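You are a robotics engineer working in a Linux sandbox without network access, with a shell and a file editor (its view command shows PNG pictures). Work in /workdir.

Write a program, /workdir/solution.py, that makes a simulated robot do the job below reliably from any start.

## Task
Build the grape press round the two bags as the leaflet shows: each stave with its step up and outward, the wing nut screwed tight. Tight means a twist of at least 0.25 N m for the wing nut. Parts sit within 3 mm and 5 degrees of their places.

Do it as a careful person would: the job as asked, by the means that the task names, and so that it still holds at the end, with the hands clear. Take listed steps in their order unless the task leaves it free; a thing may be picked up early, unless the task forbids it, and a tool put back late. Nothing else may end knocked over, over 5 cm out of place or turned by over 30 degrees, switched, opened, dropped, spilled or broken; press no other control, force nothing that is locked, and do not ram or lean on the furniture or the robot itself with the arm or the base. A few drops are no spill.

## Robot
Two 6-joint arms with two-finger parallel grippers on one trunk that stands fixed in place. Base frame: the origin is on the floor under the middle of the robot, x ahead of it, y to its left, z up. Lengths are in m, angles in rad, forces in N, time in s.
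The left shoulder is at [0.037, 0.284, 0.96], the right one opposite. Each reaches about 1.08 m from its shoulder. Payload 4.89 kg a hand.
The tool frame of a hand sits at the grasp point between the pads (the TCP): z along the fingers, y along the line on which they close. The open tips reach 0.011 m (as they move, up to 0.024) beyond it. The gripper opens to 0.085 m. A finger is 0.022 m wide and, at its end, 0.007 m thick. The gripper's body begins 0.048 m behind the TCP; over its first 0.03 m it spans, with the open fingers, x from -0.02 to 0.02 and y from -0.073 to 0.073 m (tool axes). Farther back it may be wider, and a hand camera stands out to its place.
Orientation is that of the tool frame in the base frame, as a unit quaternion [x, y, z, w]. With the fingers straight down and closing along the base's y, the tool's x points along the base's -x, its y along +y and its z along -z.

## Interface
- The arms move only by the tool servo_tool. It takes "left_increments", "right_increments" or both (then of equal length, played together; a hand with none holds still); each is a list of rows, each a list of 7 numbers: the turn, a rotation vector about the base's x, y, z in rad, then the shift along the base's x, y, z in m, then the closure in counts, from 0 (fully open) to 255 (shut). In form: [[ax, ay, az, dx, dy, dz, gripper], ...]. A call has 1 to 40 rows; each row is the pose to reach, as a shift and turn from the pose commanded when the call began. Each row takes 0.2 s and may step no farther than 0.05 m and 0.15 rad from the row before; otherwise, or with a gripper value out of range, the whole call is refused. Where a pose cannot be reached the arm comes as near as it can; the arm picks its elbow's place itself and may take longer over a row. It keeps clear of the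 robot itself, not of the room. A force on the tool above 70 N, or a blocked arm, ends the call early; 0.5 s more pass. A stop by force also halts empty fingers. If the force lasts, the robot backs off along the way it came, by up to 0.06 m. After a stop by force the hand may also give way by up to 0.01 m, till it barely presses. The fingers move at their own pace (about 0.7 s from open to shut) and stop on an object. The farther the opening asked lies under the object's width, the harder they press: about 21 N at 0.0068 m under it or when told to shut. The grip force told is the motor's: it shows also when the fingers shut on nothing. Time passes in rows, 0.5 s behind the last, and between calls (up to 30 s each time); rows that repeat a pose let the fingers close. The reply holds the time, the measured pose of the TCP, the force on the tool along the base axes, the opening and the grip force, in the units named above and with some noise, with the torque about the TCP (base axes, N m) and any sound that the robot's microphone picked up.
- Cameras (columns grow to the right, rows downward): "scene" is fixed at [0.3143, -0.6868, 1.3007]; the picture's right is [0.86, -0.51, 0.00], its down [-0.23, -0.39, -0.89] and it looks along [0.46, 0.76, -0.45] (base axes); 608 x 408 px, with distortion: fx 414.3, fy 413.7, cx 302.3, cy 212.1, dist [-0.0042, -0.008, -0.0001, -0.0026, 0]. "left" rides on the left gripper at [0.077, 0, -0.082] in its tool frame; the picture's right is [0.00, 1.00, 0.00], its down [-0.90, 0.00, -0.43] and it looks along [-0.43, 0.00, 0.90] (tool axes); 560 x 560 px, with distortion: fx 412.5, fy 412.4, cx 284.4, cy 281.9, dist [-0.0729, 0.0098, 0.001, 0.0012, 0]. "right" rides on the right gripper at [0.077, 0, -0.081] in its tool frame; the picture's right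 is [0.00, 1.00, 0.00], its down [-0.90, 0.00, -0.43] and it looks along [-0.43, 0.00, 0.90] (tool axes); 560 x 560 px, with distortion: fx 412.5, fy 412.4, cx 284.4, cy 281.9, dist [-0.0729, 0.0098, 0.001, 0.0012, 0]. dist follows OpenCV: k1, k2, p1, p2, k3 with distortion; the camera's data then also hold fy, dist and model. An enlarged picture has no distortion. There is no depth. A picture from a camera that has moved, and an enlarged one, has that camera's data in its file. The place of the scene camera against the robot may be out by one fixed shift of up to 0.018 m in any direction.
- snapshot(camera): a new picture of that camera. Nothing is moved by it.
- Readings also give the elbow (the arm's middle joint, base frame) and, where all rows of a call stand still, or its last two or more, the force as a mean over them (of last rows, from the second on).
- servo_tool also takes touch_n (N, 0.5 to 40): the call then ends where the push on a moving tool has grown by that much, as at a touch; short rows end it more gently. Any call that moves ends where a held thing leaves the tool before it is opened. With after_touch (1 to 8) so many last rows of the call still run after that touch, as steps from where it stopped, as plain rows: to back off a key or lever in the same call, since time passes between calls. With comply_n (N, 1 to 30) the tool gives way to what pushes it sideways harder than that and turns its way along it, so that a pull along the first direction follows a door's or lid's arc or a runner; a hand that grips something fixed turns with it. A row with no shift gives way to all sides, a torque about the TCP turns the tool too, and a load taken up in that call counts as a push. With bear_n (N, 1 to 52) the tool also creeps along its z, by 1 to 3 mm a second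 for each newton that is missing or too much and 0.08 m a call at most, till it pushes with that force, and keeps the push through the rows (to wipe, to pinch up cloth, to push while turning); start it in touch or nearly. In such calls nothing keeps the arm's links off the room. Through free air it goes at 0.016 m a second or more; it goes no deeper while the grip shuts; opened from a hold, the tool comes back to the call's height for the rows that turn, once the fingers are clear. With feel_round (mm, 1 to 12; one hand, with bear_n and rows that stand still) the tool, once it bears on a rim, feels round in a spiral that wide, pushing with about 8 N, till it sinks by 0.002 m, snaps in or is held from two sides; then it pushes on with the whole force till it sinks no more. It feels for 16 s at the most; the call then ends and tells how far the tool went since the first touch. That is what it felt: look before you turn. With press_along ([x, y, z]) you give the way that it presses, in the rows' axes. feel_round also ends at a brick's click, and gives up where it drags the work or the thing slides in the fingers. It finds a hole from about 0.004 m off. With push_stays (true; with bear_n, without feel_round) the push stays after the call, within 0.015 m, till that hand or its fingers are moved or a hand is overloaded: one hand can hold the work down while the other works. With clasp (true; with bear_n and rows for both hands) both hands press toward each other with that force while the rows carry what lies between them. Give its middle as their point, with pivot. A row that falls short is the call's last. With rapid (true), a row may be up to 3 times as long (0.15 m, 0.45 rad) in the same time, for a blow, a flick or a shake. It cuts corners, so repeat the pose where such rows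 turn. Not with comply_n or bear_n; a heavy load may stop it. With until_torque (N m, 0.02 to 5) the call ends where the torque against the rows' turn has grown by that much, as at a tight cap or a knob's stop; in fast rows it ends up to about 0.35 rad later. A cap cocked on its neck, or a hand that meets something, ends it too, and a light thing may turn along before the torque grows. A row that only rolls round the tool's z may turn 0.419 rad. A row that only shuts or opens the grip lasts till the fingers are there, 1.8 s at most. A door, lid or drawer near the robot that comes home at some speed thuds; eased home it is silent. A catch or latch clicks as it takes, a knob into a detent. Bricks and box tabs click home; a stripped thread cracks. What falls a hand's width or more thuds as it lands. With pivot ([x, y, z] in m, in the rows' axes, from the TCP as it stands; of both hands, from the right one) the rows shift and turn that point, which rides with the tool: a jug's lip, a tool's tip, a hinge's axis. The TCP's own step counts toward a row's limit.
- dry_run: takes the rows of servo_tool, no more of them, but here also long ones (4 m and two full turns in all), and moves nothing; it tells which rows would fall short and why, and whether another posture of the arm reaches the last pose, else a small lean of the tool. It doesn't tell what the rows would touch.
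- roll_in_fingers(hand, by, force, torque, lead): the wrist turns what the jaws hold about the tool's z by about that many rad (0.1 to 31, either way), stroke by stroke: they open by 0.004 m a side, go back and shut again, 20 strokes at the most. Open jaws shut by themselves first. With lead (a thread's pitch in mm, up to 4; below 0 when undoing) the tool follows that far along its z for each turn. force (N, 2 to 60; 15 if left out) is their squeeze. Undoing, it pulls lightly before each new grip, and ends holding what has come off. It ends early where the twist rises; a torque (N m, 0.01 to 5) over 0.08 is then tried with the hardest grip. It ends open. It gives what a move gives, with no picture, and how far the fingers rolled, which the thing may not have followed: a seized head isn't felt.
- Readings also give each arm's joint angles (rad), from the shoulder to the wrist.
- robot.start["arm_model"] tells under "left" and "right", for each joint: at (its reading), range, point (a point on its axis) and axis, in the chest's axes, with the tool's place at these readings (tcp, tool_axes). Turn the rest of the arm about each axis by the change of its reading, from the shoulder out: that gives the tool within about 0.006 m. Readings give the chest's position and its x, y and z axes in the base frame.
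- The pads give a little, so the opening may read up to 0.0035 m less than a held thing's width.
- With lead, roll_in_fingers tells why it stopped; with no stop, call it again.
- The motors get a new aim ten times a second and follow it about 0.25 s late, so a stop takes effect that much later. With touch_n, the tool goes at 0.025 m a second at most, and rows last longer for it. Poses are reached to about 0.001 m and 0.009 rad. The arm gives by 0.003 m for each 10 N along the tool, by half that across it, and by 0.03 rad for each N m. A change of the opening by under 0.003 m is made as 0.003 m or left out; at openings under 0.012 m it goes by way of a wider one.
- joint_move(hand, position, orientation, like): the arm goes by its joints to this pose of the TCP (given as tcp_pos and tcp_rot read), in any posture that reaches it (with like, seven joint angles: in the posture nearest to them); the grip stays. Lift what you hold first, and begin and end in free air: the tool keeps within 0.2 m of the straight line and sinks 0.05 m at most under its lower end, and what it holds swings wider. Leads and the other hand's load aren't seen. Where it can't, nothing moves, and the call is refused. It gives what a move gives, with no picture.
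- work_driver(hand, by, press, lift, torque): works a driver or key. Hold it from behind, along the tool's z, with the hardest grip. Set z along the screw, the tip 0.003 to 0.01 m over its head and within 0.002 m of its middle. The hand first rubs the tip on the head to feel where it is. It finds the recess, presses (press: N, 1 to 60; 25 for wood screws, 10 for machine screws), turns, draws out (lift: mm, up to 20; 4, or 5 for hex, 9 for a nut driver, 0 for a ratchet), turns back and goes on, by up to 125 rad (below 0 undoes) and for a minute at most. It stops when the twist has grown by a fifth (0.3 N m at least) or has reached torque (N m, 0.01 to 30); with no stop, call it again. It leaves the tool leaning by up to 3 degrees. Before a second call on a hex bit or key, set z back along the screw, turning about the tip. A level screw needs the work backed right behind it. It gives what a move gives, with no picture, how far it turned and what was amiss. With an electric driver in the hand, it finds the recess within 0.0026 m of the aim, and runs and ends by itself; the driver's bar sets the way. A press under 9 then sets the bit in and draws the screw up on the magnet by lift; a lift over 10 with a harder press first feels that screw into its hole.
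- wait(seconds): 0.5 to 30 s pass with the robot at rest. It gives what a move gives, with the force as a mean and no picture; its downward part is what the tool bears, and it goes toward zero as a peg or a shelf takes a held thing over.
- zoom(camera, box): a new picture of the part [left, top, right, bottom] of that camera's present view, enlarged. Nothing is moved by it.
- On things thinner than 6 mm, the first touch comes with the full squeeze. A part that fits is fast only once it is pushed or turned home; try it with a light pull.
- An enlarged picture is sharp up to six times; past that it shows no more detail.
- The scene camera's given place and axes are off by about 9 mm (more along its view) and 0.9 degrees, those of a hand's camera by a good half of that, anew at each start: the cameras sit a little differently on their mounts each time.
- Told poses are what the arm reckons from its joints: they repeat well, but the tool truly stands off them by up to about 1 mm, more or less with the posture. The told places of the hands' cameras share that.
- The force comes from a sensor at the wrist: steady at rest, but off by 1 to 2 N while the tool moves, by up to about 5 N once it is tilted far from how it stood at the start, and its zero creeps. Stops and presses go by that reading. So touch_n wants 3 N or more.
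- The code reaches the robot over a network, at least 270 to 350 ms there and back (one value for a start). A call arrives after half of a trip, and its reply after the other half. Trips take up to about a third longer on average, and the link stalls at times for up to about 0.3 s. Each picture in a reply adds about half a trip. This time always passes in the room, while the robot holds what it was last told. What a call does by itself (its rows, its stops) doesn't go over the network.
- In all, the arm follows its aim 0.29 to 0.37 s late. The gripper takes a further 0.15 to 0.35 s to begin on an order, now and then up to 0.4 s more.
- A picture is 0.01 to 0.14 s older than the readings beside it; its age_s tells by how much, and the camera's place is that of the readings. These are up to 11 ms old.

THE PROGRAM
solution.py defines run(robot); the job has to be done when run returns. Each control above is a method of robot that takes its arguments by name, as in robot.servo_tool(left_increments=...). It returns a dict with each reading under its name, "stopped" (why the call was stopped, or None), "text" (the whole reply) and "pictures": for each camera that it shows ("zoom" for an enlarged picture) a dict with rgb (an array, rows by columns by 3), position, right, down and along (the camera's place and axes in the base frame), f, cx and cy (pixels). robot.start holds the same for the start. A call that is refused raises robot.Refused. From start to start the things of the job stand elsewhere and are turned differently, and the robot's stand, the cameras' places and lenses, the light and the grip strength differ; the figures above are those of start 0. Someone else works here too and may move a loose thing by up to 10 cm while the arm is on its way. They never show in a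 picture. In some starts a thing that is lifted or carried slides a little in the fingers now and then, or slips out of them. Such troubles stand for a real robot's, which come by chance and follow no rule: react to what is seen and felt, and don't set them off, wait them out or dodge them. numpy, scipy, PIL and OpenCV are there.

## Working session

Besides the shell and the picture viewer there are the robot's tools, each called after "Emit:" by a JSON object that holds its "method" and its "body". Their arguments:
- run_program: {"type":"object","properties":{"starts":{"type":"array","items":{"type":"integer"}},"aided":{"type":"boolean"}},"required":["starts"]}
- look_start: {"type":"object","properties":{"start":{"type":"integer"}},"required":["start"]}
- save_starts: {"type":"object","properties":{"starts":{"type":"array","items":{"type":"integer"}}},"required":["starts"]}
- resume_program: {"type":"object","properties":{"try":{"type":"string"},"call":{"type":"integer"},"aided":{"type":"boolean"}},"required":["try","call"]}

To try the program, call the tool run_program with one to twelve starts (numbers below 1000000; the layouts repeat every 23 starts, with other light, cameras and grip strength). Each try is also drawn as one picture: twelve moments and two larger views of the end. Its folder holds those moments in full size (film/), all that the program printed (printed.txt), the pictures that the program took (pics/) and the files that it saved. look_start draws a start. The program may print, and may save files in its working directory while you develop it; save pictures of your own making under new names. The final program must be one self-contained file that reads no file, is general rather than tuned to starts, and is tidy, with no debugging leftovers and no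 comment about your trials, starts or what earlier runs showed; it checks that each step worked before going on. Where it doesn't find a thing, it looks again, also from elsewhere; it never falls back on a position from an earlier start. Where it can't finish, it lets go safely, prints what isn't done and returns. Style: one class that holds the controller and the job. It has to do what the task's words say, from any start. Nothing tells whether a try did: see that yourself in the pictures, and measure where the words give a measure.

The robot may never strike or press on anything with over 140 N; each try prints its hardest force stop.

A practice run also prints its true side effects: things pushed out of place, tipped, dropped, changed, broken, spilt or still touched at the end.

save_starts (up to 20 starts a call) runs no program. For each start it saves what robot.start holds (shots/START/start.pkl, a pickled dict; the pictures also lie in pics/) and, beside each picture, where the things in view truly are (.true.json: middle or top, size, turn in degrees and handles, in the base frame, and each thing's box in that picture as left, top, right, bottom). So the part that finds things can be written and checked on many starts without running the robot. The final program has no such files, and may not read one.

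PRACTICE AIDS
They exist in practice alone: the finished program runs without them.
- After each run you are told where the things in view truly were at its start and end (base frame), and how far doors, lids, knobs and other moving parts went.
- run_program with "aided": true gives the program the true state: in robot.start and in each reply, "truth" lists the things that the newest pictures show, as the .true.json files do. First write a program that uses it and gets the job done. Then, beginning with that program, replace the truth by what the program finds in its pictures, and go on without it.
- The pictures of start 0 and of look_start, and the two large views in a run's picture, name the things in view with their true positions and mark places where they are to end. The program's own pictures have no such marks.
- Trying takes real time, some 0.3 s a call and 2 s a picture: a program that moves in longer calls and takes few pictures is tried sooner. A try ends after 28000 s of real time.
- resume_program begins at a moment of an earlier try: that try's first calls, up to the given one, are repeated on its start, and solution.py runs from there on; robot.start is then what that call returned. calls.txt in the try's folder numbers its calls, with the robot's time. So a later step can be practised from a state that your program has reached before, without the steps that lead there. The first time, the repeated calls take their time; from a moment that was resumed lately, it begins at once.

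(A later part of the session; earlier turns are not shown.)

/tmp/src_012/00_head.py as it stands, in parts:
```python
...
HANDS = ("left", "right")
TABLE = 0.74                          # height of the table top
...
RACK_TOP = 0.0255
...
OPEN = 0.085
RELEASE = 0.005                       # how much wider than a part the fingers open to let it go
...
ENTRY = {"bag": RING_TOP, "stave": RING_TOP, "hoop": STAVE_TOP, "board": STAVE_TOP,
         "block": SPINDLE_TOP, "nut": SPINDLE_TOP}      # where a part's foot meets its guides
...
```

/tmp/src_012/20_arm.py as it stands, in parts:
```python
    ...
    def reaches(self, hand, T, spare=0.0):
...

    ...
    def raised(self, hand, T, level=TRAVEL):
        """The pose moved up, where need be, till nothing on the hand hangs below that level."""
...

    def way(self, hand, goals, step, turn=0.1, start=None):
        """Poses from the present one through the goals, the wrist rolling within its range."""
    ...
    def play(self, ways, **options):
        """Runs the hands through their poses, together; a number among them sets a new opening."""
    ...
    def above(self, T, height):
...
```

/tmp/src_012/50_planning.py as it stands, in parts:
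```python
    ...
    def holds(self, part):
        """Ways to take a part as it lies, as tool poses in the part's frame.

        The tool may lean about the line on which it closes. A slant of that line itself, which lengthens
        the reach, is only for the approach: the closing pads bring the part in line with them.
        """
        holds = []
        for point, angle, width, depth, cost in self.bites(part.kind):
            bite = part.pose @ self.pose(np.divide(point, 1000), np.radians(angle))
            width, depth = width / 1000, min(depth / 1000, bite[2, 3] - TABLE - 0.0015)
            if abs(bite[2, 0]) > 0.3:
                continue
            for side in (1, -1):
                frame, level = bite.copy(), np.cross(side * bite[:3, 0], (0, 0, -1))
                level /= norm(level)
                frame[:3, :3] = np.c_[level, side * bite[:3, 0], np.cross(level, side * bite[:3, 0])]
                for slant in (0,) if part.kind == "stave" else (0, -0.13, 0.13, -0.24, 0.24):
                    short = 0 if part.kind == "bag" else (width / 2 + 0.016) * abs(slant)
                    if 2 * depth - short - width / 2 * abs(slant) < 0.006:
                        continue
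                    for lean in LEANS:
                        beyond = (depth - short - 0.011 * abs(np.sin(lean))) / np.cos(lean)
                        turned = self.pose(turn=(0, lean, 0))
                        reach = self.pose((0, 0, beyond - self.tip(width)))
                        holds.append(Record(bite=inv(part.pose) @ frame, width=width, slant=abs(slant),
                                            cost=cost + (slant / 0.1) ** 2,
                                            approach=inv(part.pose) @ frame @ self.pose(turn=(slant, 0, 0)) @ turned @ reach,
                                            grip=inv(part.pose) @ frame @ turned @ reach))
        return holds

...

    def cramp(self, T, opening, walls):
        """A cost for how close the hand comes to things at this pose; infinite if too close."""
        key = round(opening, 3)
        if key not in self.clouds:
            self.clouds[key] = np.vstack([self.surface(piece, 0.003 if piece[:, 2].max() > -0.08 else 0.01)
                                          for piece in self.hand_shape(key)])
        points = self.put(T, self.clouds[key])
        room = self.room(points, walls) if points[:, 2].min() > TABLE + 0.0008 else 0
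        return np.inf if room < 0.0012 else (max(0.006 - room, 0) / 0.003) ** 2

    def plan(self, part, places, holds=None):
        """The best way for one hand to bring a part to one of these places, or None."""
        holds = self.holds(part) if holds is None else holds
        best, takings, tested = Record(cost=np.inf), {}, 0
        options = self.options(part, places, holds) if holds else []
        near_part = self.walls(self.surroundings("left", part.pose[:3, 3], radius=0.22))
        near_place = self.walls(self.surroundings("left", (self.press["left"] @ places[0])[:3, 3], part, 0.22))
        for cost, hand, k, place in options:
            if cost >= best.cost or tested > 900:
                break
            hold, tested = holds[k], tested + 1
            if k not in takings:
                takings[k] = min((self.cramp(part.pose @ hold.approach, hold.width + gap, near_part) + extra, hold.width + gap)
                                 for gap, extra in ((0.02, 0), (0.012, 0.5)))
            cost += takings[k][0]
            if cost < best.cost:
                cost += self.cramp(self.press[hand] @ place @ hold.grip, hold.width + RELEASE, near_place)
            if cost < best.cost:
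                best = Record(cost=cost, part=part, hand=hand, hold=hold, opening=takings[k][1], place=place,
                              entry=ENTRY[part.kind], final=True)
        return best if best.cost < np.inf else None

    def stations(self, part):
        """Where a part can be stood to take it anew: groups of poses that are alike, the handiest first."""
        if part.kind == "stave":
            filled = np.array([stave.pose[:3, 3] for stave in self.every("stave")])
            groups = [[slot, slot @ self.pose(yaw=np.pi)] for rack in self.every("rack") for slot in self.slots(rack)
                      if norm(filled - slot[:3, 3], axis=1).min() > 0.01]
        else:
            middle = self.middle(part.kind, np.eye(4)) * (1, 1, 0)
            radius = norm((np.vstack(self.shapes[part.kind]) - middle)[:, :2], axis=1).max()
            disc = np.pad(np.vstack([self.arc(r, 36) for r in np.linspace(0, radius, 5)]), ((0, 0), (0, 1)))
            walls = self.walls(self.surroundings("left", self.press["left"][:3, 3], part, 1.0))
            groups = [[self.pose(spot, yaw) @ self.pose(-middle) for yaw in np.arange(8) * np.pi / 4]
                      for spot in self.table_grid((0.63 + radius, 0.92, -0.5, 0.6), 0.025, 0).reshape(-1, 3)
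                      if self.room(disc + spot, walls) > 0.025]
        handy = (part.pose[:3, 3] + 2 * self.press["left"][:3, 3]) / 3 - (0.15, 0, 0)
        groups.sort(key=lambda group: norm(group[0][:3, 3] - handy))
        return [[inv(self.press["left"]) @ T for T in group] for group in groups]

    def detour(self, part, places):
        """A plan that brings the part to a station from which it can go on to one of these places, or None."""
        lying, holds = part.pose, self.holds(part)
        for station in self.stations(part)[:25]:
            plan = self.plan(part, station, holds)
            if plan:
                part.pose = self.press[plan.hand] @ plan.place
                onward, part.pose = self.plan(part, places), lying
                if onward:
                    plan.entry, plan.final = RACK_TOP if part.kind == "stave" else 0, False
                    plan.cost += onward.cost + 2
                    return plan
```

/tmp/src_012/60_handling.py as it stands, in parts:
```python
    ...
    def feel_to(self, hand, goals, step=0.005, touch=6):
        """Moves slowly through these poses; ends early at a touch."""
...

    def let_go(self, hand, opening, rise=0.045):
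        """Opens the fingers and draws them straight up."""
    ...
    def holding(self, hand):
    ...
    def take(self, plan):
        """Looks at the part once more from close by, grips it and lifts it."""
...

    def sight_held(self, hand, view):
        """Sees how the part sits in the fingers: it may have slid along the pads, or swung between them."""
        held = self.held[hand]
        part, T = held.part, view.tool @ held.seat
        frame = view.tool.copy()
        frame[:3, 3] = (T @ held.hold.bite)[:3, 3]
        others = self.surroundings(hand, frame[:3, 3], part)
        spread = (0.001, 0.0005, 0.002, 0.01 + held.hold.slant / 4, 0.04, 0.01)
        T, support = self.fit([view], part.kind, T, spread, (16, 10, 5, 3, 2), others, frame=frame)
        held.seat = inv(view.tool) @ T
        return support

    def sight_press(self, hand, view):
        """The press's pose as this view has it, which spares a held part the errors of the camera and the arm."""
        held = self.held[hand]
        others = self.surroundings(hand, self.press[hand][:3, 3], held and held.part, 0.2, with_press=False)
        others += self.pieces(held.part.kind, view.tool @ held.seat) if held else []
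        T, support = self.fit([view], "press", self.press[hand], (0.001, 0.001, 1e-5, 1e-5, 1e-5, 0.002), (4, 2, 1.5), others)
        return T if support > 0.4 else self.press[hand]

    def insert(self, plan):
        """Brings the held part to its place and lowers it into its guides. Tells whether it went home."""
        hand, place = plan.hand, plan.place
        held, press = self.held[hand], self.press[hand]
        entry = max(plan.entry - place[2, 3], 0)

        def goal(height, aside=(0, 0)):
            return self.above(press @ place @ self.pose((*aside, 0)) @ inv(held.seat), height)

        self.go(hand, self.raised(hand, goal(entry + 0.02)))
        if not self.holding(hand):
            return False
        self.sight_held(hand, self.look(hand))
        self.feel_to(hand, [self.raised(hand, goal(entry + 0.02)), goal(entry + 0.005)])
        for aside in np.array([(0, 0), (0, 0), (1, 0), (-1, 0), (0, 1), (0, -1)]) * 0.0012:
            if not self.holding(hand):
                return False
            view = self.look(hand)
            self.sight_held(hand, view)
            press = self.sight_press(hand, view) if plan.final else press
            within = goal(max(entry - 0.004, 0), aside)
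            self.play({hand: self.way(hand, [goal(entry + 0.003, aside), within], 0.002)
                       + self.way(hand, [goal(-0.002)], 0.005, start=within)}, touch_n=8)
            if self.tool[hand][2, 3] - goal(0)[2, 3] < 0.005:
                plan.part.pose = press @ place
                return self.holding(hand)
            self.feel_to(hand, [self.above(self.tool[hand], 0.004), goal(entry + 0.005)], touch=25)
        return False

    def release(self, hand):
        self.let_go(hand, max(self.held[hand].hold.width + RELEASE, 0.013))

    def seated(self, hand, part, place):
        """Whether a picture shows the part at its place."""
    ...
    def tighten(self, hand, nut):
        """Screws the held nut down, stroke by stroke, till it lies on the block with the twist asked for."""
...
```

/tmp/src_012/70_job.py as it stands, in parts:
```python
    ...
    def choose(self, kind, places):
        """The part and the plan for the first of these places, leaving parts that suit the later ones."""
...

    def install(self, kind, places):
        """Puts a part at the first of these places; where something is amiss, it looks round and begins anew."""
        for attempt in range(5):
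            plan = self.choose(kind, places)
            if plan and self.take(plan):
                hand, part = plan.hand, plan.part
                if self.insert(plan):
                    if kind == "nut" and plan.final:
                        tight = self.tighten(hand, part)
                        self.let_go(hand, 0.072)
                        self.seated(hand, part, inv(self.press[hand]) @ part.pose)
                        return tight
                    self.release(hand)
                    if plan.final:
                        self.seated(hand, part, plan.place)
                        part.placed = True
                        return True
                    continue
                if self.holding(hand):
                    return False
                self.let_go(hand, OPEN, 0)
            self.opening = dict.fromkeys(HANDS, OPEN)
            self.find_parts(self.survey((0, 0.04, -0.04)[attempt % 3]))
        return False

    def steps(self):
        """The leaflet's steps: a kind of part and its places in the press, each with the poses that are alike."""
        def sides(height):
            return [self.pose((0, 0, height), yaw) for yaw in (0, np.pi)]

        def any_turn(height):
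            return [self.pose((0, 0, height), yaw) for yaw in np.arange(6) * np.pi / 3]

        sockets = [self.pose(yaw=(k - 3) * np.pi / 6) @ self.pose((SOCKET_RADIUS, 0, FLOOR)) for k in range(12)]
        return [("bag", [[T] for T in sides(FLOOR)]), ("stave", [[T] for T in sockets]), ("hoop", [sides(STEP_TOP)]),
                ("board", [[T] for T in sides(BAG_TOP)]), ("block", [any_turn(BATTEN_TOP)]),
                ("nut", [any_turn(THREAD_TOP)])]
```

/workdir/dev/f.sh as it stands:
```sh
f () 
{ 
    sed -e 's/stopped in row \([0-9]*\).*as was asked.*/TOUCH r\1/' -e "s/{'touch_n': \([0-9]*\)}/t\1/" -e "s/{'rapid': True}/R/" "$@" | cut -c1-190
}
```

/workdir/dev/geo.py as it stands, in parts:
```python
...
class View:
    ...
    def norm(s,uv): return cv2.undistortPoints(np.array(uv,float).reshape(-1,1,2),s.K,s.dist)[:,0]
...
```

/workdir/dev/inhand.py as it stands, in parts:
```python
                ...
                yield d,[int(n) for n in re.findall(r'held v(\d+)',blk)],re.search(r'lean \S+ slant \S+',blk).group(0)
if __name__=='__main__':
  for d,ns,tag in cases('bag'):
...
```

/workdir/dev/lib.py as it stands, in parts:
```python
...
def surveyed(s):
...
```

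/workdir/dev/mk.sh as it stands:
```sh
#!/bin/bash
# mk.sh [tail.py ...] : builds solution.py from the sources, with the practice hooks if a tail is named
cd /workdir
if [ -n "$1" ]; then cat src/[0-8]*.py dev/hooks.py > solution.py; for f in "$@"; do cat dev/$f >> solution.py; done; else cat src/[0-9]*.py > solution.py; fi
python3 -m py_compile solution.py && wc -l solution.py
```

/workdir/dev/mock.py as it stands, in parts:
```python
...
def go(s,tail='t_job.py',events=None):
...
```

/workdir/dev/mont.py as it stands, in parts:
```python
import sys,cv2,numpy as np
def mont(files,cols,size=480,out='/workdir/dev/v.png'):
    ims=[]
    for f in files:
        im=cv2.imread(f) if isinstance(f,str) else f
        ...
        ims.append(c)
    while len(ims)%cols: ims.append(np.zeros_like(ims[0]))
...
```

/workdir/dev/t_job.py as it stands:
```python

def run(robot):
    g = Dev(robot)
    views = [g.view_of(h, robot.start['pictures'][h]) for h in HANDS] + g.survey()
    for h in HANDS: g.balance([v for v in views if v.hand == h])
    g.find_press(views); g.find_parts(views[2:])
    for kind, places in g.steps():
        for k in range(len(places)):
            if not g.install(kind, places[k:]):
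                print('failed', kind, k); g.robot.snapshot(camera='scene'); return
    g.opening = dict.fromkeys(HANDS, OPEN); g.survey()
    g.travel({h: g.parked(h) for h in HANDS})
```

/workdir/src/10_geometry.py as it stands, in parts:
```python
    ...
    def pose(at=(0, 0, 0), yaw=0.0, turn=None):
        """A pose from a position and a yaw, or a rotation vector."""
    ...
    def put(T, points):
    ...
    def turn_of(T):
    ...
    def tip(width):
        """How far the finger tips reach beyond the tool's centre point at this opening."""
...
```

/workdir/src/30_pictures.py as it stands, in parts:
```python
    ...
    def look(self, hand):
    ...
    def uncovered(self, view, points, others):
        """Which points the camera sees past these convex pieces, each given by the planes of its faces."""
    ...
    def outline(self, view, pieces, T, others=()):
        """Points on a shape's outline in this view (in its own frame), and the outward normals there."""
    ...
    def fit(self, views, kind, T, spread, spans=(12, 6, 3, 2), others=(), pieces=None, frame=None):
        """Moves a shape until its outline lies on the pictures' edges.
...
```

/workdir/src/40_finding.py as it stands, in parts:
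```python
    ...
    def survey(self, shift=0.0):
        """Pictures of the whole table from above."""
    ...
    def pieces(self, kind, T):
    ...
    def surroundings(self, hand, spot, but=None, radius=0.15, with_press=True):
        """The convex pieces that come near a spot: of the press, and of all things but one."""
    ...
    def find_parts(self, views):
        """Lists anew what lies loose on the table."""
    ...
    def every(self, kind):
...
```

```bash
cd /workdir; python3 - <<'EOF'
import re
def sub(f,a,b,n=1):
    s=open(f).read(); assert s.count(a)>=1,(f,a); open(f,'w').write(s.replace(a,b) if n==0 else s.replace(a,b,n))

P='src/50_planning.py'
sub(P,'''        The tool may lean about the line on which it closes. A slant of that line itself, which lengthens
        the reach, is only for the approach: the closing pads bring the part in line with them.
        """
        holds = []
''','''        The tool may lean about the line on which it closes. A slant of that line itself lengthens the reach
        but makes a poor grip; the pads then bring a thin part in line with them, and leave a wide one as it stands.
        """
        holds, middle = [], self.middle(part.kind, part.pose)
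''')
sub(P,'''                for slant in (0,) if part.kind == "stave" else (0, -0.13, 0.13, -0.24, 0.24):
''','''                out_of_sight = 100 * max(0, (frame[:3, 3] - middle) @ level - 0.02)
                for slant in (0,) if part.kind == "stave" else (0, -0.13, 0.13, -0.24, 0.24):
''')
sub(P,'''                        turned = self.pose(turn=(0, lean, 0))
                        reach = self.pose((0, 0, beyond - self.tip(width)))
                        holds.append(Record(bite=inv(part.pose) @ frame, width=width, slant=abs(slant),
                                            cost=cost + (slant / 0.1) ** 2,
                                            approach=inv(part.pose) @ frame @ self.pose(turn=(slant, 0, 0)) @ turned @ reach,
                                            grip=inv(part.pose) @ frame @ turned @ reach))
''','''                        leant = self.pose(turn=(0, lean, 0)) @ self.pose((0, 0, beyond - self.tip(width)))
                        approach = inv(part.pose) @ frame @ self.pose(turn=(slant, 0, 0)) @ leant
                        holds.append(Record(bite=inv(part.pose) @ frame, width=width, slant=abs(slant), approach=approach,
                                            grip=approach if width > 0.02 else inv(part.pose) @ frame @ leant,
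                                            cost=cost + out_of_sight + (slant / 0.06) ** 2))
''')
sub(P,'''    def cramp(self, T, opening, walls):
        """A cost for how close the hand comes to things at this pose; infinite if too close."""
        key''','''    def clearance(self, T, opening, walls):
        """How close the hand comes to things at this pose."""
        key''')
sub(P,'''        room = self.room(points, walls) if points[:, 2].min() > TABLE + 0.0008 else 0
        return np.inf''','''        return self.room(points, walls) if points[:, 2].min() > TABLE + 0.0008 else -1

    def cramp(self, T, opening, walls):
        """A cost for want of room; infinite if there is too little."""
        room = self.clearance(T, opening, walls)
        return np.inf''')
sub(P,'''            filled = np.array([stave.pose[:3, 3] for stave in self.every("stave")])''',
'''            filled = np.array([(0, 0, 0)] + [stave.pose[:3, 3] for stave in self.every("stave") if stave is not part])''')
s=open(P).read().rstrip('\n')+'''

    def lands(self, hand, place):
        """Whether the hand can set the part down at this place, as the part really sits in it."""
        held = self.held[hand]
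        T = self.press[hand] @ place @ inv(held.seat)
        walls = self.walls(self.surroundings(hand, T[:3, 3], held.part, 0.22))
        return self.reaches(hand, self.above(T, 0.02)) and self.clearance(T, held.hold.width + RELEASE, walls) > -0.001

    def retreat(self, plan):
        """A plan that brings the part in the hand to a station, or None."""
        for station in self.stations(plan.part):
            for place in sorted(station, key=lambda T: norm(self.turn_of(inv(T) @ plan.place))):
                if self.lands(plan.hand, place):
                    return Record(part=plan.part, hand=plan.hand, place=place, final=False)

'''
open(P,'w').write(s)
sub(P,'''                best = Record(cost=cost, part=part, hand=hand, hold=hold, opening=takings[k][1], place=place,
                              entry=ENTRY[part.kind], final=True)''','''                best = Record(cost=cost, part=part, hand=hand, hold=hold, opening=takings[k][1], place=place, final=True)''')
sub(P,'''                    plan.entry, plan.final = RACK_TOP if part.kind == "stave" else 0, False
                    plan.cost += onward.cost + 2
''','''                    plan.cost, plan.final = plan.cost + onward.cost + 1, False
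''')

H='src/60_handling.py'
s=open(H).read()
a=s.index('    def sight_held'); b=s.index('    def sight_press')
s=s[:a]+'''    def sight_held(self, hand, view):
        """Sees how the part sits in the fingers: it may have slid along the pads, or swung between them."""
        held = self.held[hand]
        kind, T = held.part.kind, view.tool @ held.seat
        frame = view.tool.copy()
        frame[:3, 3] = (T @ held.hold.bite)[:3, 3]
        others = self.surroundings(hand, frame[:3, 3], held.part)
        points = self.put(T, self.outline(view, self.shapes[kind], T)[0])
        if self.uncovered(view, points, [ConvexHull(piece).equations for piece in others]).sum() < 0.85 * len(points):
            return 0.0
        spread = (0.0015, 0.001, 0.002, 0.01 + held.hold.slant / 4, 0.04, 0.015)

        def refit(slide, swing):
            start = self.above(frame @ self.pose(turn=(0, swing, 0)) @ inv(frame) @ T, -slide)
            return self.fit([view], kind, start, spread, (16, 10, 5, 3, 2), others, frame=frame)

        best = refit(0, 0)
        if best[1] < 0.75:
            fits = [refit(slide, swing) for slide in (0, 0.005, 0.01) for swing in (0, 0.12, -0.12, 0.25, -0.25)]
            best = max([best] + [fit for fit in fits if fit[1] > best[1] + 0.15], key=lambda fit: fit[1])
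        if best[1] > 0.4:
            held.seat = inv(view.tool) @ best[0]
        return best[1]

'''+s[b:]
a=s.index('    def insert'); b=s.index('    def release')
s=s[:a]+'''    def insert(self, plan):
        """Brings the held part to its place and lowers it into its guides. Tells whether it went home."""
        hand, place, kind = plan.hand, plan.place, plan.part.kind
        held, press = self.held[hand], self.press[hand]
        entry = (ENTRY[kind] if plan.final else RACK_TOP * (kind == "stave")) - place[2, 3]

        def goal(height, aside=(0, 0)):
            return self.above(press @ place @ self.pose((*aside, 0)) @ inv(held.seat), height)

        self.go(hand, self.raised(hand, goal(entry + 0.02)))
        for attempt, aside in enumerate(SEARCH * (0.0012 if kind == "stave" else 0.002)):
            if attempt % 3 == 0 and self.holding(hand):
                if attempt:
                    self.feel_to(hand, [self.raised(hand, goal(entry + 0.02))], touch=15)
                self.sight_held(hand, self.look(hand))
                if not self.lands(hand, place):
                    break
                self.feel_to(hand, [self.raised(hand, goal(entry + 0.02)), goal(entry + 0.005)])
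            if not self.holding(hand):
                break
            view = self.look(hand)
            self.sight_held(hand, view)
            press = self.sight_press(hand, view) if plan.final else press
            within = goal(max(entry - 0.004, 0), aside)
            self.play({hand: self.way(hand, [goal(entry + 0.003, aside), within], 0.002)
                       + self.way(hand, [goal(-0.002)], 0.005, start=within)}, touch_n=8)
            if self.holding(hand) and self.tool[hand][2, 3] - goal(0)[2, 3] < 0.005:
                plan.part.pose = press @ place
                return True
            self.feel_to(hand, [self.above(self.tool[hand], 0.004), goal(entry + 0.005)], touch=25)
        return False

'''+s[b:]
open(H,'w').write(s)
sub('src/00_head.py','''LEANS = ''','''SEARCH = np.array([(0, 0), (0, 0), (1, 0), (0, 0), (-1, 0), (0, 1), (0, -1), (2, 0), (-2, 0)])   # tries at a hole
LEANS = ''')

J='src/70_job.py'
s=open(J).read()
a=s.index('    def install'); b=s.index('    def steps')
s=s[:a]+'''    def deliver(self, plan):
        """Brings the part in the hand to its place or, where it won't go in, to a station. Tells how it was left."""
        hand = plan.hand
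        for _ in range(3):
            if self.insert(plan):
                break
            plan = self.holding(hand) and self.retreat(plan)
            if not plan:
                break
        if not self.holding(hand):
            self.let_go(hand, OPEN, 0)
            return "lost"
        if not plan:
            return "stuck"
        if plan.final and plan.part.kind == "nut":
            tight = self.tighten(hand, plan.part)
            self.let_go(hand, 0.072)
            self.seated(hand, plan.part, inv(self.press[hand]) @ plan.part.pose)
            return "placed" if tight else "stuck"
        self.release(hand)
        if plan.final:
            self.seated(hand, plan.part, plan.place)
            plan.part.placed = True
        return "placed" if plan.final else "waiting"

    def install(self, kind, places):
        """Puts a part at the first of these places; where something is amiss, it looks round and begins anew."""
        for attempt in range(6):
            plan = self.choose(kind, places)
            outcome = self.deliver(plan) if plan and self.take(plan) else "lost"
            if outcome in ("placed", "stuck"):
                return outcome == "placed"
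            if outcome == "lost":
                self.opening = dict.fromkeys(HANDS, OPEN)
                self.find_parts(self.survey(SHIFTS[attempt % 3]))
        return False

'''+s[b:]
open(J,'w').write(s)
sub('src/00_head.py','''SEARCH = ''','''SHIFTS = (0, 0.04, -0.04)             # of the viewpoints, from one look at the table to the next
SEARCH = ''')
EOF
cd dev; export OMP_NUM_THREADS=1; (python3 mock.py 0 1 2 3 > /tmp/m1.txt 2>&1 & python3 mock.py 4 5 6 7 > /tmp/m2.txt 2>&1; wait); cat /tmp/m1.txt /tmp/m2.txt; grep -h TAKE /tmp/mock[0-7]/log.txt | grep -v "stave.*lean [0-9] " | cut -c1-130
```

```text
tight True 0.4
start 0 sim 671 s calls 307 real 43 s in press 19
tight True 0.4
start 1 sim 672 s calls 307 real 42 s in press 19
tight True 0.4
start 2 sim 671 s calls 307 real 44 s in press 19
tight True 0.4
start 3 sim 666 s calls 303 real 47 s in press 19
tight True 0.4
start 4 sim 678 s calls 308 real 43 s in press 19
tight True 0.4
start 5 sim 673 s calls 307 real 44 s in press 19
tight True 0.4
start 6 sim 672 s calls 307 real 44 s in press 19
tight True 0.4
start 7 sim 678 s calls 308 real 49 s in press 19
TAKE #18 bag [899.  24.] left cost 9.9 bite [29. 24. 56.] lean 28 slant 0 to d[ 0.  0. 34.] r[0. 0. 0.]
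TAKE #30 bag [ 906. -115.] right cost 6.5 bite [29. 24. 56.] lean 7 slant 0 to d[ 0.  0. 34.] r[  0.   0. 180.]
TAKE #186 hoop [908. 524.] left cost 2.2 bite [-0. 80.  9.] lean 0 slant 0 to d[  0.   0. 118.] r[  0.   0. 180.]
TAKE #198 board [651.  -9.] left cost 3.3 bite [20.  0. 21.] lean 0 slant 0 to d[  0.   0. 102.] r[0. 0. 0.]
TAKE #210 board [ 718. -329.] right cost 4.4 bite [20.  0. 21.] lean 7 slant -0 to d[  0.   0. 102.] r[  0.   0. 180.]
TAKE #222 block [681. 354.] left cost 1.2 bite [ 0.  0. 20.] lean 0 slant 0 to d[  0.   0. 130.] r[0. 0. 0.]
TAKE #234 nut [955. 192.] left cost 2.2 bite [ 0. -0. 17.] lean 10 slant -0 to d[  0.   0. 170.] r[ 0.  0. 60.]
TAKE #18 bag [ 831. -105.] right cost 6.8 bite [ 29. -24.  56.] lean 7 slant -0 to d[ 0.  0. 34.] r[0. 0. 0.]
TAKE #30 bag [ 916. -358.] right cost 6.3 bite [29. 24. 56.] lean 7 slant -0 to d[ 0.  0. 34.] r[  0.   0. 180.]
TAKE #186 hoop [1014.  386.] left cost 8.2 bite [ 0. 80.  9.] lean 8 slant -7 to d[  0.   0. 118.] r[0. 0. 0.]
TAKE #198 board [ 665. -149.] left cost 3.4 bite [20.  0. 21.] lean 4 slant 0 to d[  0.   0. 102.] r[0. 0. 0.]
TAKE #210 board [ 777. -422.] right cost 3.4 bite [20.  0. 21.] lean 0 slant -0 to d[  0.   0. 102.] r[  0.   0. 180.]
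TAKE #222 block [686. 346.] left cost 1.3 bite [ 0.  0. 20.] lean 0 slant 0 to d[  0.   0. 130.] r[0. 0. 0.]
TAKE #234 nut [874. 182.] left cost 1.5 bite [-0. -0. 17.] lean 4 slant -0 to d[  0.   0. 170.] r[ 0.  0. 60.]
TAKE #18 bag [ 854. -389.] right cost 6.3 bite [ 29. -24.  56.] lean 7 slant 0 to d[ 0.  0. 34.] r[0. 0. 0.]
TAKE #30 bag [980.  24.] right cost 8.8 bite [29. 24. 56.] lean 23 slant -0 to d[ 0.  0. 34.] r[  0.   0. 180.]
TAKE #186 hoop [929. 440.] left cost 2.4 bite [ 0. 80.  9.] lean 0 slant -0 to d[  0.   0. 118.] r[0. 0. 0.]
TAKE #198 board [ 699. -299.] right cost 3.9 bite [20.  0. 21.] lean 4 slant 0 to d[  0.   0. 102.] r[0. 0. 0.]
TAKE #210 board [ 981. -186.] right cost 4.5 bite [20. -0. 21.] lean 10 slant 0 to d[  0.   0. 102.] r[  0.   0. 180.]
TAKE #222 block [922. 218.] left cost 1.6 bite [ 0.  0. 20.] lean 4 slant 0 to d[  0.   0. 130.] r[0. 0. 0.]
TAKE #234 nut [697. 296.] left cost 1.3 bite [ 0. -0. 17.] lean 0 slant -0 to d[  0.   0. 170.] r[ 0.  0. 60.]
TAKE #18 bag [822. -22.] left cost 6.3 bite [ 29. -24.  56.] lean 7 slant 0 to d[ 0.  0. 34.] r[0. 0. 0.]
TAKE #30 bag [1032. -270.] right cost 7.8 bite [29. 24. 56.] lean 14 slant -0 to d[ 0.  0. 34.] r[  0.   0. 180.]
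TAKE #186 hoop [965. 491.] left cost 4.8 bite [  0. -83.   9.] lean 18 slant -0 to d[  0.   0. 118.] r[0. 0. 0.]
TAKE #198 board [673.  92.] left cost 3.5 bite [20. -0. 21.] lean 0 slant -0 to d[  0.   0. 102.] r[0. 0. 0.]
TAKE #211 board [ 744. -336.] right cost 4.8 bite [20. -0. 21.] lean 7 slant -0 to d[  0.   0. 102.] r[  0.   0. 180.]
TAKE #223 block [687. 479.] left cost 1.2 bite [-0.  0. 20.] lean 0 slant 0 to d[  0.   0. 130.] r[0. 0. 0.]
TAKE #235 nut [889. 240.] left cost 2.8 bite [ 0.  0. 17.] lean 10 slant 0 to d[  0.   0. 170.] r[  0.   0. 120.]
TAKE #18 bag [ 907. -165.] right cost 7.0 bite [ 29. -24.  56.] lean 7 slant 0 to d[ 0.  0. 34.] r[0. 0. 0.]
TAKE #30 bag [ 850. -348.] right cost 6.3 bite [29. 24. 56.] lean 7 slant -0 to d[ 0.  0. 34.] r[  0.   0. 180.]
TAKE #186 hoop [1064.  398.] left cost 3.7 bite [ 0. 80.  9.] lean 10 slant 0 to d[  0.   0. 118.] r[0. 0. 0.]
TAKE #198 board [853.  -4.] right cost 5.5 bite [ 24. -18.  21.] lean 14 slant 0 to d[  0.   0. 102.] r[0. 0. 0.]
TAKE #211 board [ 671. -245.] right cost 3.4 bite [20.  0. 21.] lean 4 slant 0 to d[  0.   0. 102.] r[  0.   0. 180.]
TAKE #223 block [656. 203.] left cost 1.3 bite [ 0. -0. 20.] lean 0 slant 0 to d[  0.   0. 130.] r[0. 0. 0.]
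TAKE #235 nut [682. 382.] left cost 1.3 bite [ 0.  0. 17.] lean 0 slant -0 to d[  0.   0. 170.] r[ 0.  0. 60.]
TAKE #18 bag [ 950. -126.] right cost 8.5 bite [ 29. -24.  56.] lean 18 slant 0 to d[ 0.  0. 34.] r[0. 0. 0.]
TAKE #30 bag [939.  27.] left cost 11.3 bite [29. 24. 56.] lean 34 slant 0 to d[ 0.  0. 34.] r[  0.   0. 180.]
TAKE #186 hoop [848. 427.] left cost 2.0 bite [ 0. 80.  9.] lean 0 slant -0 to d[  0.   0. 118.] r[  0.   0. 180.]
TAKE #198 board [698.  86.] left cost 4.5 bite [24. 20. 21.] lean 7 slant -0 to d[  0.   0. 102.] r[0. 0. 0.]
TAKE #210 board [ 729. -332.] right cost 4.1 bite [20. -0. 21.] lean 10 slant 0 to d[  0.   0. 102.] r[  0.   0. 180.]
TAKE #222 block [847. 580.] left cost 1.4 bite [ 0.  0. 20.] lean 0 slant -0 to d[  0.   0. 130.] r[  0.   0. -60.]
TAKE #234 nut [654. 191.] left cost 1.8 bite [ 0.  0. 17.] lean 0 slant 0 to d[  0.   0. 170.] r[ 0.  0. 60.]
TAKE #18 bag [628. -97.] right cost 6.1 bite [ 29. -24.  56.] lean 7 slant -0 to d[ 0.  0. 34.] r[0. 0. 0.]
TAKE #30 bag [ 960. -110.] left cost 10.9 bite [ 29. -24.  56.] lean 34 slant 0 to d[ 0.  0. 34.] r[  0.   0. 180.]
TAKE #186 hoop [940. 104.] left cost 3.5 bite [-0. 80.  9.] lean 7 slant 0 to d[  0.   0. 118.] r[0. 0. 0.]
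TAKE #198 board [ 931. -252.] right cost 3.7 bite [20. -0. 21.] lean 4 slant -0 to d[  0.   0. 102.] r[0. 0. 0.]
TAKE #210 board [ 652. -483.] right cost 4.4 bite [24. 20. 21.] lean 7 slant 0 to d[  0.   0. 102.] r[  0.   0. 180.]
TAKE #222 block [795. 385.] left cost 1.5 bite [ 0. -0. 20.] lean 4 slant 0 to d[  0.   0. 130.] r[  0.   0. -60.]
TAKE #234 nut [664. 177.] right cost 1.5 bite [ 0.  0. 17.] lean 4 slant 0 to d[  0.   0. 170.] r[  0.   0. 120.]
TAKE #18 bag [ 905. -406.] right cost 7.0 bite [ 29. -24.  56.] lean 7 slant 0 to d[ 0.  0. 34.] r[0. 0. 0.]
TAKE #30 bag [ 979. -217.] right cost 6.7 bite [29. 24. 56.] lean 7 slant -0 to d[ 0.  0. 34.] r[  0.   0. 180.]
TAKE #186 hoop [1025.  273.] left cost 3.6 bite [ 0. 80.  9.] lean 7 slant -0 to d[  0.   0. 118.] r[0. 0. 0.]
TAKE #199 board [712. -40.] left cost 4.7 bite [24. 20. 21.] lean 7 slant -0 to d[  0.   0. 102.] r[0. 0. 0.]
TAKE #211 board [ 664. -266.] right cost 3.5 bite [20.  0. 21.] lean 0 slant -0 to d[  0.   0. 102.] r[  0.   0. 180.]
TAKE #223 block [661. 187.] left cost 1.3 bite [ 0. -0. 20.] lean 0 slant 0 to d[  0.   0. 130.] r[0. 0. 0.]
TAKE #235 nut [646. 386.] left cost 1.3 bite [ 0.  0. 17.] lean 0 slant 0 to d[  0.   0. 170.] r[ 0.  0. 60.]
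```

```bash
cd /workdir; python3 - <<'EOF'
def sub(f,a,b,n=1):
    s=open(f).read(); assert s.count(a)>=1,(f,a); open(f,'w').write(s.replace(a,b) if n==0 else s.replace(a,b,n))
sub('src/70_job.py','''        for _ in range(3):
            if self.insert(plan):
                break
            plan = self.holding(hand) and self.retreat(plan)
            if not plan:
                break
        if not self.holding(hand):
            self.let_go(hand, OPEN, 0)
            return "lost"
        if not plan:
''','''        home = self.insert(plan)
        if not home and self.holding(hand):
            plan = self.retreat(plan)
            home = plan and self.insert(plan)
        if not self.holding(hand):
            self.let_go(hand, OPEN, 0)
            return "lost"
        if not home:
''')
EOF
cd dev; export OMP_NUM_THREADS=1; (python3 mock.py 8 10 11 > /tmp/m1.txt 2>&1 & python3 mock.py 13 14 18 19 > /tmp/m2.txt 2>&1; wait); cat /tmp/m1.txt /tmp/m2.txt; for s in 8 10 11 13 14 18 19; do grep -h TAKE /tmp/mock$s/log.txt | awk '{for(i=1;i<=NF;i++) if($i=="cost" && $(i+1)>8) print}' | cut -c1-130; done; cd ..; dev/mk.sh t_job.py; rm -rf /tmp/src_013; cp -r src /tmp/src_013
```

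```text
tight True 0.4
start 8 sim 696 s calls 319 real 53 s in press 19
tight True 0.4
start 10 sim 705 s calls 319 real 52 s in press 19
tight True 0.4
start 11 sim 676 s calls 308 real 45 s in press 19
tight True 0.4
start 13 sim 671 s calls 307 real 49 s in press 19
tight True 0.4
start 14 sim 675 s calls 308 real 56 s in press 19
MOCK let go of board 8 mm up
tight True 0.4
start 18 sim 707 s calls 320 real 48 s in press 19
tight True 0.4
start 19 sim 663 s calls 302 real 50 s in press 19
TAKE #18 bag [1017. -400.] right cost 9.6 bite [29.  0. 56.] lean 14 slant -0 to d[ -58.5 -354.5    0. ] r[ 0.   0.  90.2]
TAKE #42 bag [1031.  -63.] right cost 27.0 bite [29. 24. 56.] lean 31 slant 14 to d[ 0.  0. 34.] r[  0.   0. 180.]
TAKE #30 bag [962.  38.] right cost 26.9 bite [ 29. -24.  56.] lean 46 slant -7 to d[-130.9  196.5    0. ] r[  0.    0.  -44.9]
TAKE #30 bag [958. -78.] left cost 14.8 bite [29. 22. 56.] lean 40 slant -0 to d[ 0.  0. 34.] r[  0.   0. 180.]
TAKE #30 bag [960. -36.] left cost 8.3 bite [ 29. -24.  56.] lean 18 slant 0 to d[ 0.  0. 34.] r[  0.   0. 180.]
TAKE #186 hoop [997. 383.] left cost 8.1 bite [ 0. 80.  9.] lean 0 slant -0 to d[  0.   0. 118.] r[0. 0. 0.]
TAKE #18 bag [ 974. -211.] right cost 8.2 bite [ 29. -24.  56.] lean 14 slant 0 to d[ 0.  0. 34.] r[0. 0. 0.]
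TAKE #30 bag [ 760. -110.] left cost 23.6 bite [29. 22. 56.] lean 15 slant 14 to d[ 0.  0. 34.] r[  0.   0. 180.]
TAKE #210 board [992. -33.] right cost 10.7 bite [24. -0. 21.] lean 28 slant -0 to d[-100.3 -178.6    0. ] r[  0.    0.  -44.9]
TAKE #30 bag [1044. -274.] right cost 23.9 bite [29. 24. 56.] lean 14 slant 14 to d[ 0.  0. 34.] r[  0.   0. 180.]
TAKE #186 hoop [1013.  414.] left cost 8.2 bite [ 0. 80.  9.] lean 4 slant -0 to d[  0.   0. 118.] r[0. 0. 0.]
1202 solution.py
```

```bash
cd /workdir; . dev/f.sh; f /tmp/mock18/log.txt | grep -A32 "TAKE #210"; f /tmp/mock18/log.txt | grep -A14 "TAKE #30"; grep -h "held v" /tmp/mock*/log.txt | awk '{print $NF}' | sort | uniq -c | head -40
```

```text
TAKE #210 board [992. -33.] right cost 10.7 bite [24. -0. 21.] lean 28 slant -0 to d[-100.3 -178.6    0. ] r[  0.    0.  -44.9]
  #211 448.1s r R z100.9 miss [0. 0. 0.] [-0.  0.  0.] F [0 0 0] T [0 0 0] w80.0 
  #213 452.2s r t6 z35.5 miss [-0. -0.  0.] [-0.  0.  0.] F [0 0 0] T [0 0 0] w80.0 
  #214 454.0s r  z35.5  F [0 0 0] T [0 0 0] w60.0 
  #215 455.7s r  z65.5 miss [0. 0. 0.] [ 0. -0.  0.] F [0 0 0] T [0 0 0] w60.0 
  took True moved d[0.  0.1 0. ] r[-0.  0.  0.] support 1.00
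  #217 461.1s r R z230.5 miss [0. 0. 0.] [-0. -0.  0.] F [0 0 0] T [0 0 0] w60.0 
  held v218 d[-0.2  0.1 -0. ] r[ 0.   0.1 -0.1] origin [-0.2  0.  -0.1] support 0.99
  #220 471.3s r t6 z40.5 miss [0. 0. 0.] [ 0.  0. -0.] F [0 0 0] T [0 0 0] w60.0 
  held v221 d[-0. -0.  0.] r[-0.  0. -0.] origin [ 0. -0. -0.] support 1.00
  #222 473.2s r t8 z35.5 miss [0. 0. 2.] [ 0. -0.  0.] F [0 0 0] T [0 0 0] w60.0 TOUCH r3
  #223 476.0s r  z80.5 miss [0. 0. 0.] [ 0. -0.  0.] F [0 0 0] T [0 0 0] w65.0 
TAKE #223 board [ 690. -128.] right cost 3.8 bite [20.  0. 21.] lean 0 slant 0 to d[  0.   0. 102.] r[  0.   0. 180.]
  #224 480.9s r R z97.8 miss [0. 0. 0.] [-0.  0. -0.] F [0 0 0] T [0 0 0] w80.0 
  #226 485.0s r t6 z32.5 miss [ 0. -0.  0.] [-0.  0.  0.] F [0 0 0] T [0 0 0] w80.0 
  #227 486.8s r  z32.5  F [0 0 0] T [0 0 0] w60.0 
  #228 488.5s r  z62.5 miss [0. 0. 0.] [-0. -0.  0.] F [0 0 0] T [0 0 0] w60.0 
  took True moved d[-0.1 -0.   0. ] r[-0.  -0.  -0.1] support 0.84
  #229 492.0s r R z227.5 miss [ 0. -0.  0.] [-0. -0. -0.] F [0 0 0] T [0 0 0] w60.0 
  held v230 d[ 0.1 -0.  -0. ] r[-0.   0.2  0. ] origin [ 0.1 -0.   0. ] support 0.83
  #231 495.5s r t6 z179.5 miss [0. 0. 0.] [-0.  0.  0.] F [0 0 0] T [0 0 0] w60.0 
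  held v232 d[ 2.5  0.8 12.9] r[-0.1  6.5 -0.2] origin [ 5.   0.9 15.1] support 0.85
  press v232 d[-0. -0.  0.] r[0. 0. 0.]
  #233 500.4s r t8 z145.6 miss [-0. -0.  0.] [ 0.  0. -0.] F [0 0 0] T [0 0 0] w60.0 
  #234 503.2s r  z190.6 miss [0. 0. 0.] [-0. -0. -0.] F [0 0 0] T [0 0 0] w65.0 
  press v235 d[-0. -0. -0.] r[-0.  0. -0.]
  seated 0.16 d[-0.2  1.5  0. ] r[-0.1  0.  -1. ]
TAKE #235 block [843. 168.] left cost 1.6 bite [ 0.  0. 20.] lean 4 slant -0 to d[  0.   0. 130.] r[ 0.  0. 60.]
  #236 507.1s l R z105.1 miss [0. 0. 0.] [-0.  0.  0.] F [0 0 0] T [0 0 0] w78.0 
  #236 507.1s r R z360.0 miss [-0.  0.  0.] [-0.  0.  0.] F [0 0 0] T [0 0 0] w65.0 
  #238 511.6s l t6 z29.2 miss [ 0. -0.  0.] [ 0.  0. -0.] F [0 0 0] T [0 0 0] w78.0 
  #239 513.4s l  z29.2  F [0 0 0] T [0 0 0] w58.0 
  #240 515.1s l  z59.2 miss [0. 0. 0.] [-0. -0. -0.] F [0 0 0] T [0 0 0] w58.0 
TAKE #30 bag [975. 125.] left cost 7.2 bite [ 29. -24.  56.] lean 10 slant 0 to d[ 0.  0. 34.] r[  0.   0. 180.]
  #31 53.7s l R z109.4 miss [0. 0. 0.] [-0. -0.  0.] F [0 0 0] T [0 0 0] w59.3 
  #31 53.7s r R z360.0 miss [ 0. -0.  0.] [-0. -0. -0.] F [0 0 0] T [0 0 0] w44.3 
  #33 56.8s l t6 z68.3 miss [ 0. -0.  0.] [ 0. -0. -0.] F [0 0 0] T [0 0 0] w59.3 
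  #34 58.6s l  z68.3  F [0 0 0] T [0 0 0] w36.7 
  #35 60.3s l  z98.3 miss [0. 0. 0.] [-0. -0. -0.] F [0 0 0] T [0 0 0] w36.7 
  took True moved d[-0.  -0.1  0. ] r[-0.  0.  0.] support 0.70
  #36 63.0s l R z263.3 miss [0. 0. 0.] [-0. -0.  0.] F [0 0 0] T [0 0 0] w36.7 
  held v37 d[ 0.   0.1 -0. ] r[-0. -0. -0.] origin [ 0.   0.1 -0. ] support 0.54
  #38 70.1s l t6 z126.8 miss [ 0. -0.  0.] [0. 0. 0.] F [0 0 0] T [0 0 0] w36.7 
  held v39 d[ 0.  0. -0.] r[ 0. -0. -0.] origin [ 0.  0. -0.] support 0.54
  press v39 d[-0.  0.  0.] r[-0. -0.  0.]
  #40 73.2s l t8 z102.3 miss [ 0. -0.  2.] [0. 0. 0.] F [0 0 0] T [0 0 0] w36.7 TOUCH r9
  #41 76.0s l  z147.3 miss [0. 0. 0.] [ 0. -0. -0.] F [0 0 0] T [0 0 0] w44.3 
  press v42 d[-0.  0.  0.] r[-0. -0. -0.]
     75 0.00
      1 0.36
      1 0.42
      1 0.44
     12 0.45
      5 0.46
      2 0.48
      2 0.51
      1 0.52
      8 0.53
     15 0.54
      5 0.55
      1 0.56
      2 0.57
      4 0.58
      1 0.61
      1 0.62
      1 0.69
      3 0.71
      1 0.72
      1 0.74
      1 0.76
      1 0.77
      6 0.79
      9 0.80
     12 0.81
     28 0.82
     10 0.83
      8 0.84
      7 0.85
     12 0.86
     13 0.87
     13 0.88
      7 0.89
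      8 0.90
      4 0.91
      5 0.92
      8 0.93
      6 0.94
     15 0.95
```

```bash
cd /workdir; python3 - <<'EOF'
def sub(f,a,b,n=1):
    s=open(f).read(); assert s.count(a)>=1,(f,a); open(f,'w').write(s.replace(a,b) if n==0 else s.replace(a,b,n))
H='src/60_handling.py'
sub(H,'''        others = self.surroundings(hand, frame[:3, 3], held.part)
        points = self.put(T, self.outline(view, self.shapes[kind], T)[0])
        if self.uncovered(view, points, [ConvexHull(piece).equations for piece in others]).sum() < 0.85 * len(points):
            return 0.0
''','')
sub(H,'''(16, 10, 5, 3, 2), others, frame=frame)''','''(16, 10, 5, 3, 2), frame=frame)''')
sub(H,'''        if best[1] < 0.75:
''','''        if best[1] < 0.7:
''')
sub(H,'''if fit[1] > best[1] + 0.15]''','''if fit[1] > best[1] + 0.2]''')
s=open(H).read()
a=s.index('        self.go(hand, self.raised(hand, goal(entry + 0.02)))'); b=s.index('    def release')
s=s[:a]+'''        self.go(hand, self.raised(hand, goal(entry + 0.02)))
        for aside in SEARCH * (0.0012 if kind == "stave" else 0.002):
            if not self.holding(hand):
                break
            self.sight_held(hand, self.look(hand))
            if not self.lands(hand, place):
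                break
            self.feel_to(hand, [self.raised(hand, goal(entry + 0.02)), goal(entry + 0.005)])
            if not self.holding(hand):
                break
            if plan.final:
                press = self.sight_press(hand, self.look(hand))
            within = goal(max(entry - 0.004, 0), aside)
            self.play({hand: self.way(hand, [goal(entry + 0.003, aside), within], 0.002)
                       + self.way(hand, [goal(-0.002)], 0.005, start=within)}, touch_n=8)
            if self.holding(hand) and self.tool[hand][2, 3] - goal(0)[2, 3] < 0.005:
                plan.part.pose = press @ place
                return True
            self.feel_to(hand, [self.above(self.tool[hand], 0.004), goal(entry + 0.005)], touch=25)
            self.play({hand: self.way(hand, [self.raised(hand, goal(entry + 0.02))], 0.012)})
        return False

'''+s[b:]
open(H,'w').write(s)
sub('src/00_head.py','[(0, 0), (0, 0), (1, 0), (0, 0), (-1, 0), (0, 1), (0, -1), (2, 0), (-2, 0)]','[(0, 0), (0, 0), (1, 0), (-1, 0), (0, 1), (0, -1), (2, 0), (-2, 0)]')
EOF
cat dev/pl.py | head -40
cat > dev/top.py <<'EOF'
from lib import *
def top(g,extra=(),scale=700):
    im=np.full((int(0.6*scale),int(1.45*scale),3),235,np.uint8)
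    px=lambda p:np.c_[(0.78-p[:,1])*scale,(1.17-p[:,0])*scale].astype(np.float32)
    C=dict(press=(60,60,190),bag=(140,70,120),hoop=(20,20,20),nut=(40,40,220),stave=(90,160,210),board=(60,120,180),block=(50,80,120),rack=(40,60,90))
    for k,T in [('press',g.press['left'])]+[(t.kind,t.pose) for t in g.things]:
        for p in g.pieces(k,T): h=cv2.convexHull(px(p)).astype(np.int32); cv2.fillConvexPoly(im,h,C[k]); cv2.polylines(im,[h],True,(0,0,0))
    for p in extra: cv2.polylines(im,[cv2.convexHull(px(p)).astype(np.int32)],True,(0,160,0))
    return im
if __name__=='__main__':
    ims=[]
    for s in sys.argv[1:]:
        g,vs=surveyed(int(s)); g.find_parts(vs[2:]); im=top(g); cv2.putText(im,s,(5,25),0,0.8,(0,0,0),2); ims.append(im)
    cv2.imwrite('/workdir/dev/v.png',np.vstack(ims))
EOF
cd dev; rm -f v.png; python3 top.py 14 10 8
```

```text
from lib import *
import time
P=GrapePress.pose
def show(g,tag,p,t0):
    if p is None: print('   ',tag,'NONE %.1fs'%(time.time()-t0)); return
    G=p.part.pose@p.hold.approach; A=g.press[p.hand]@p.place@p.hold.grip
    print('   ',tag,p.hand,'cost %.1f'%p.cost,'bite',np.round(p.hold.bite[:3,3]*1000),'w%.0f/%.0f'%(p.hold.width*1000,p.opening*1000),'lean %.0f/%.0f'%(np.degrees(np.arccos(min(1,-G[2,2]))),np.degrees(np.arccos(min(1,-A[2,2])))),'slant %.0f'%np.degrees(np.arcsin(G[2,1])),'maxx %.3f'%g.put(G,np.vstack(g.hand_shape(p.opening)))[:,0].max(),'%.1fs'%(time.time()-t0))
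for s in [int(a) for a in sys.argv[1:]] or SURVEYED:
    g,vs=surveyed(s); g.find_parts(vs[2:]); print(s,g.press['left'][:2,3])
    def step(kind,places,quiet=False):
        t0=time.time(); c=[(g.plan(t,places),t) for t in g.every(kind) if not t.placed]
        p,t=min(c,key=lambda x:x[0].cost if x[0] else 1e9)
        if not quiet or p is None or p.cost>6: show(g,kind+str(np.round(t.pose[:2,3],2)),p,t0)
        t.pose=g.press['left']@(p.place if p else places[0]); t.placed=True
    for a in (0,np.pi): step('bag',[P((0,0,FLOOR),a)])
    for k in range(12): step('stave',[P(yaw=(k-3)*np.pi/6)@P((SOCKET_RADIUS,0,FLOOR))],True)
    step('hoop',[P((0,0,STEP_TOP),a) for a in (0,np.pi)])
    for a in (0,np.pi): step('board',[P((0,0,BAG_TOP),a)])
    step('block',[P((0,0,BATTEN_TOP),a) for a in np.arange(6)*np.pi/3])
    step('nut',[P((0,0,SPINDLE_TOP),a) for a in np.arange(6)*np.pi/3])
```

View /workdir/dev/v.png

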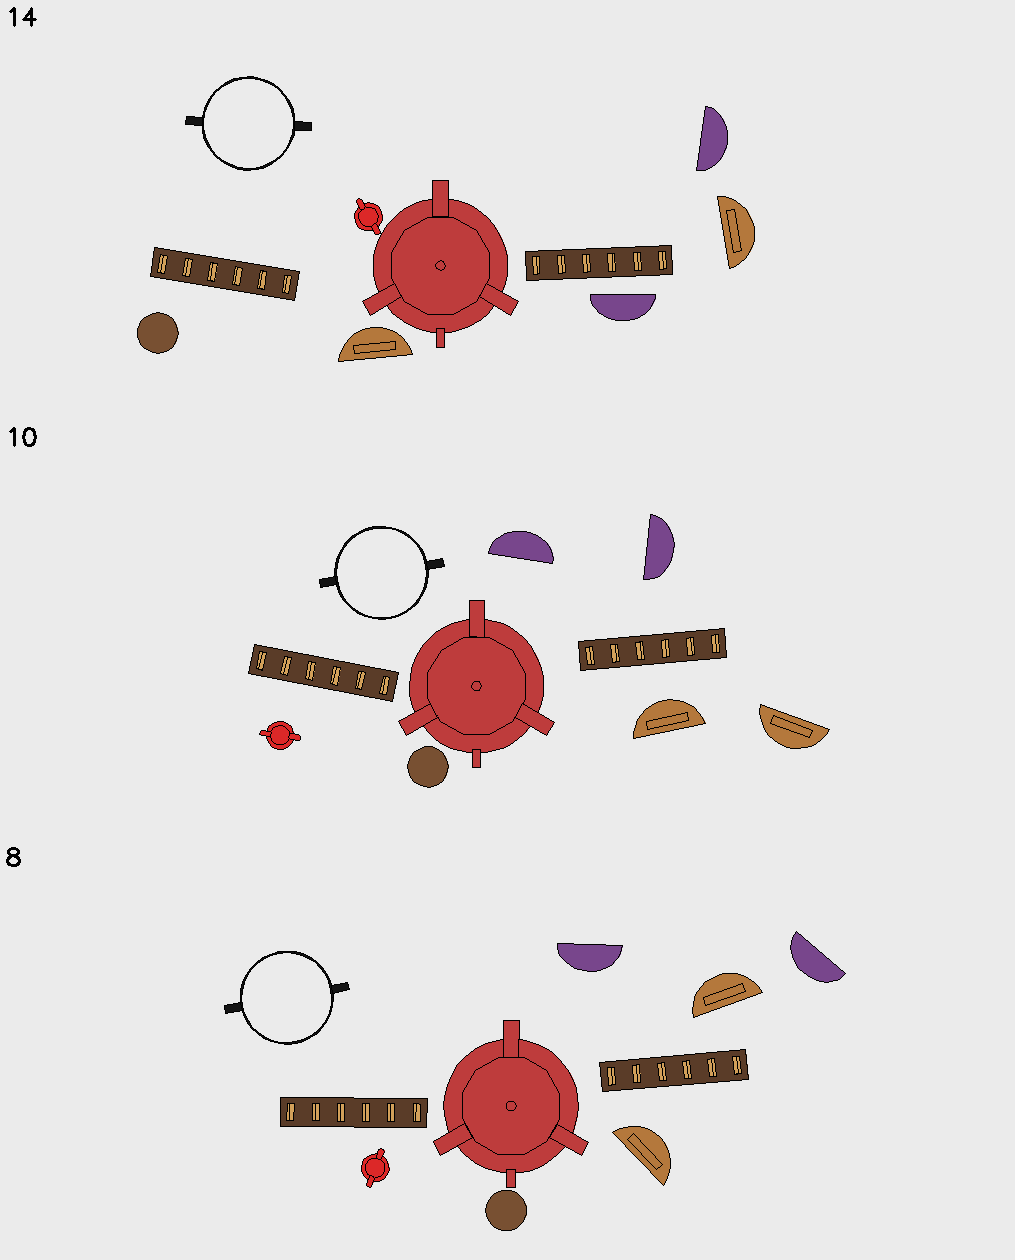

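```bash
cd /workdir/dev; export OMP_NUM_THREADS=1; (python3 mock.py 18 > /tmp/m1.txt 2>&1 & python3 mock.py 14 > /tmp/m2.txt 2>&1; wait); cat /tmp/m1.txt /tmp/m2.txt; cd ..; dev/mk.sh t_job.py; rm -rf /tmp/src_013; cp -r src /tmp/src_013
```

```text
tight True 0.4
start 18 sim 707 s calls 319 real 46 s in press 19
tight True 0.4
start 14 sim 676 s calls 308 real 50 s in press 19
1197 solution.py
```

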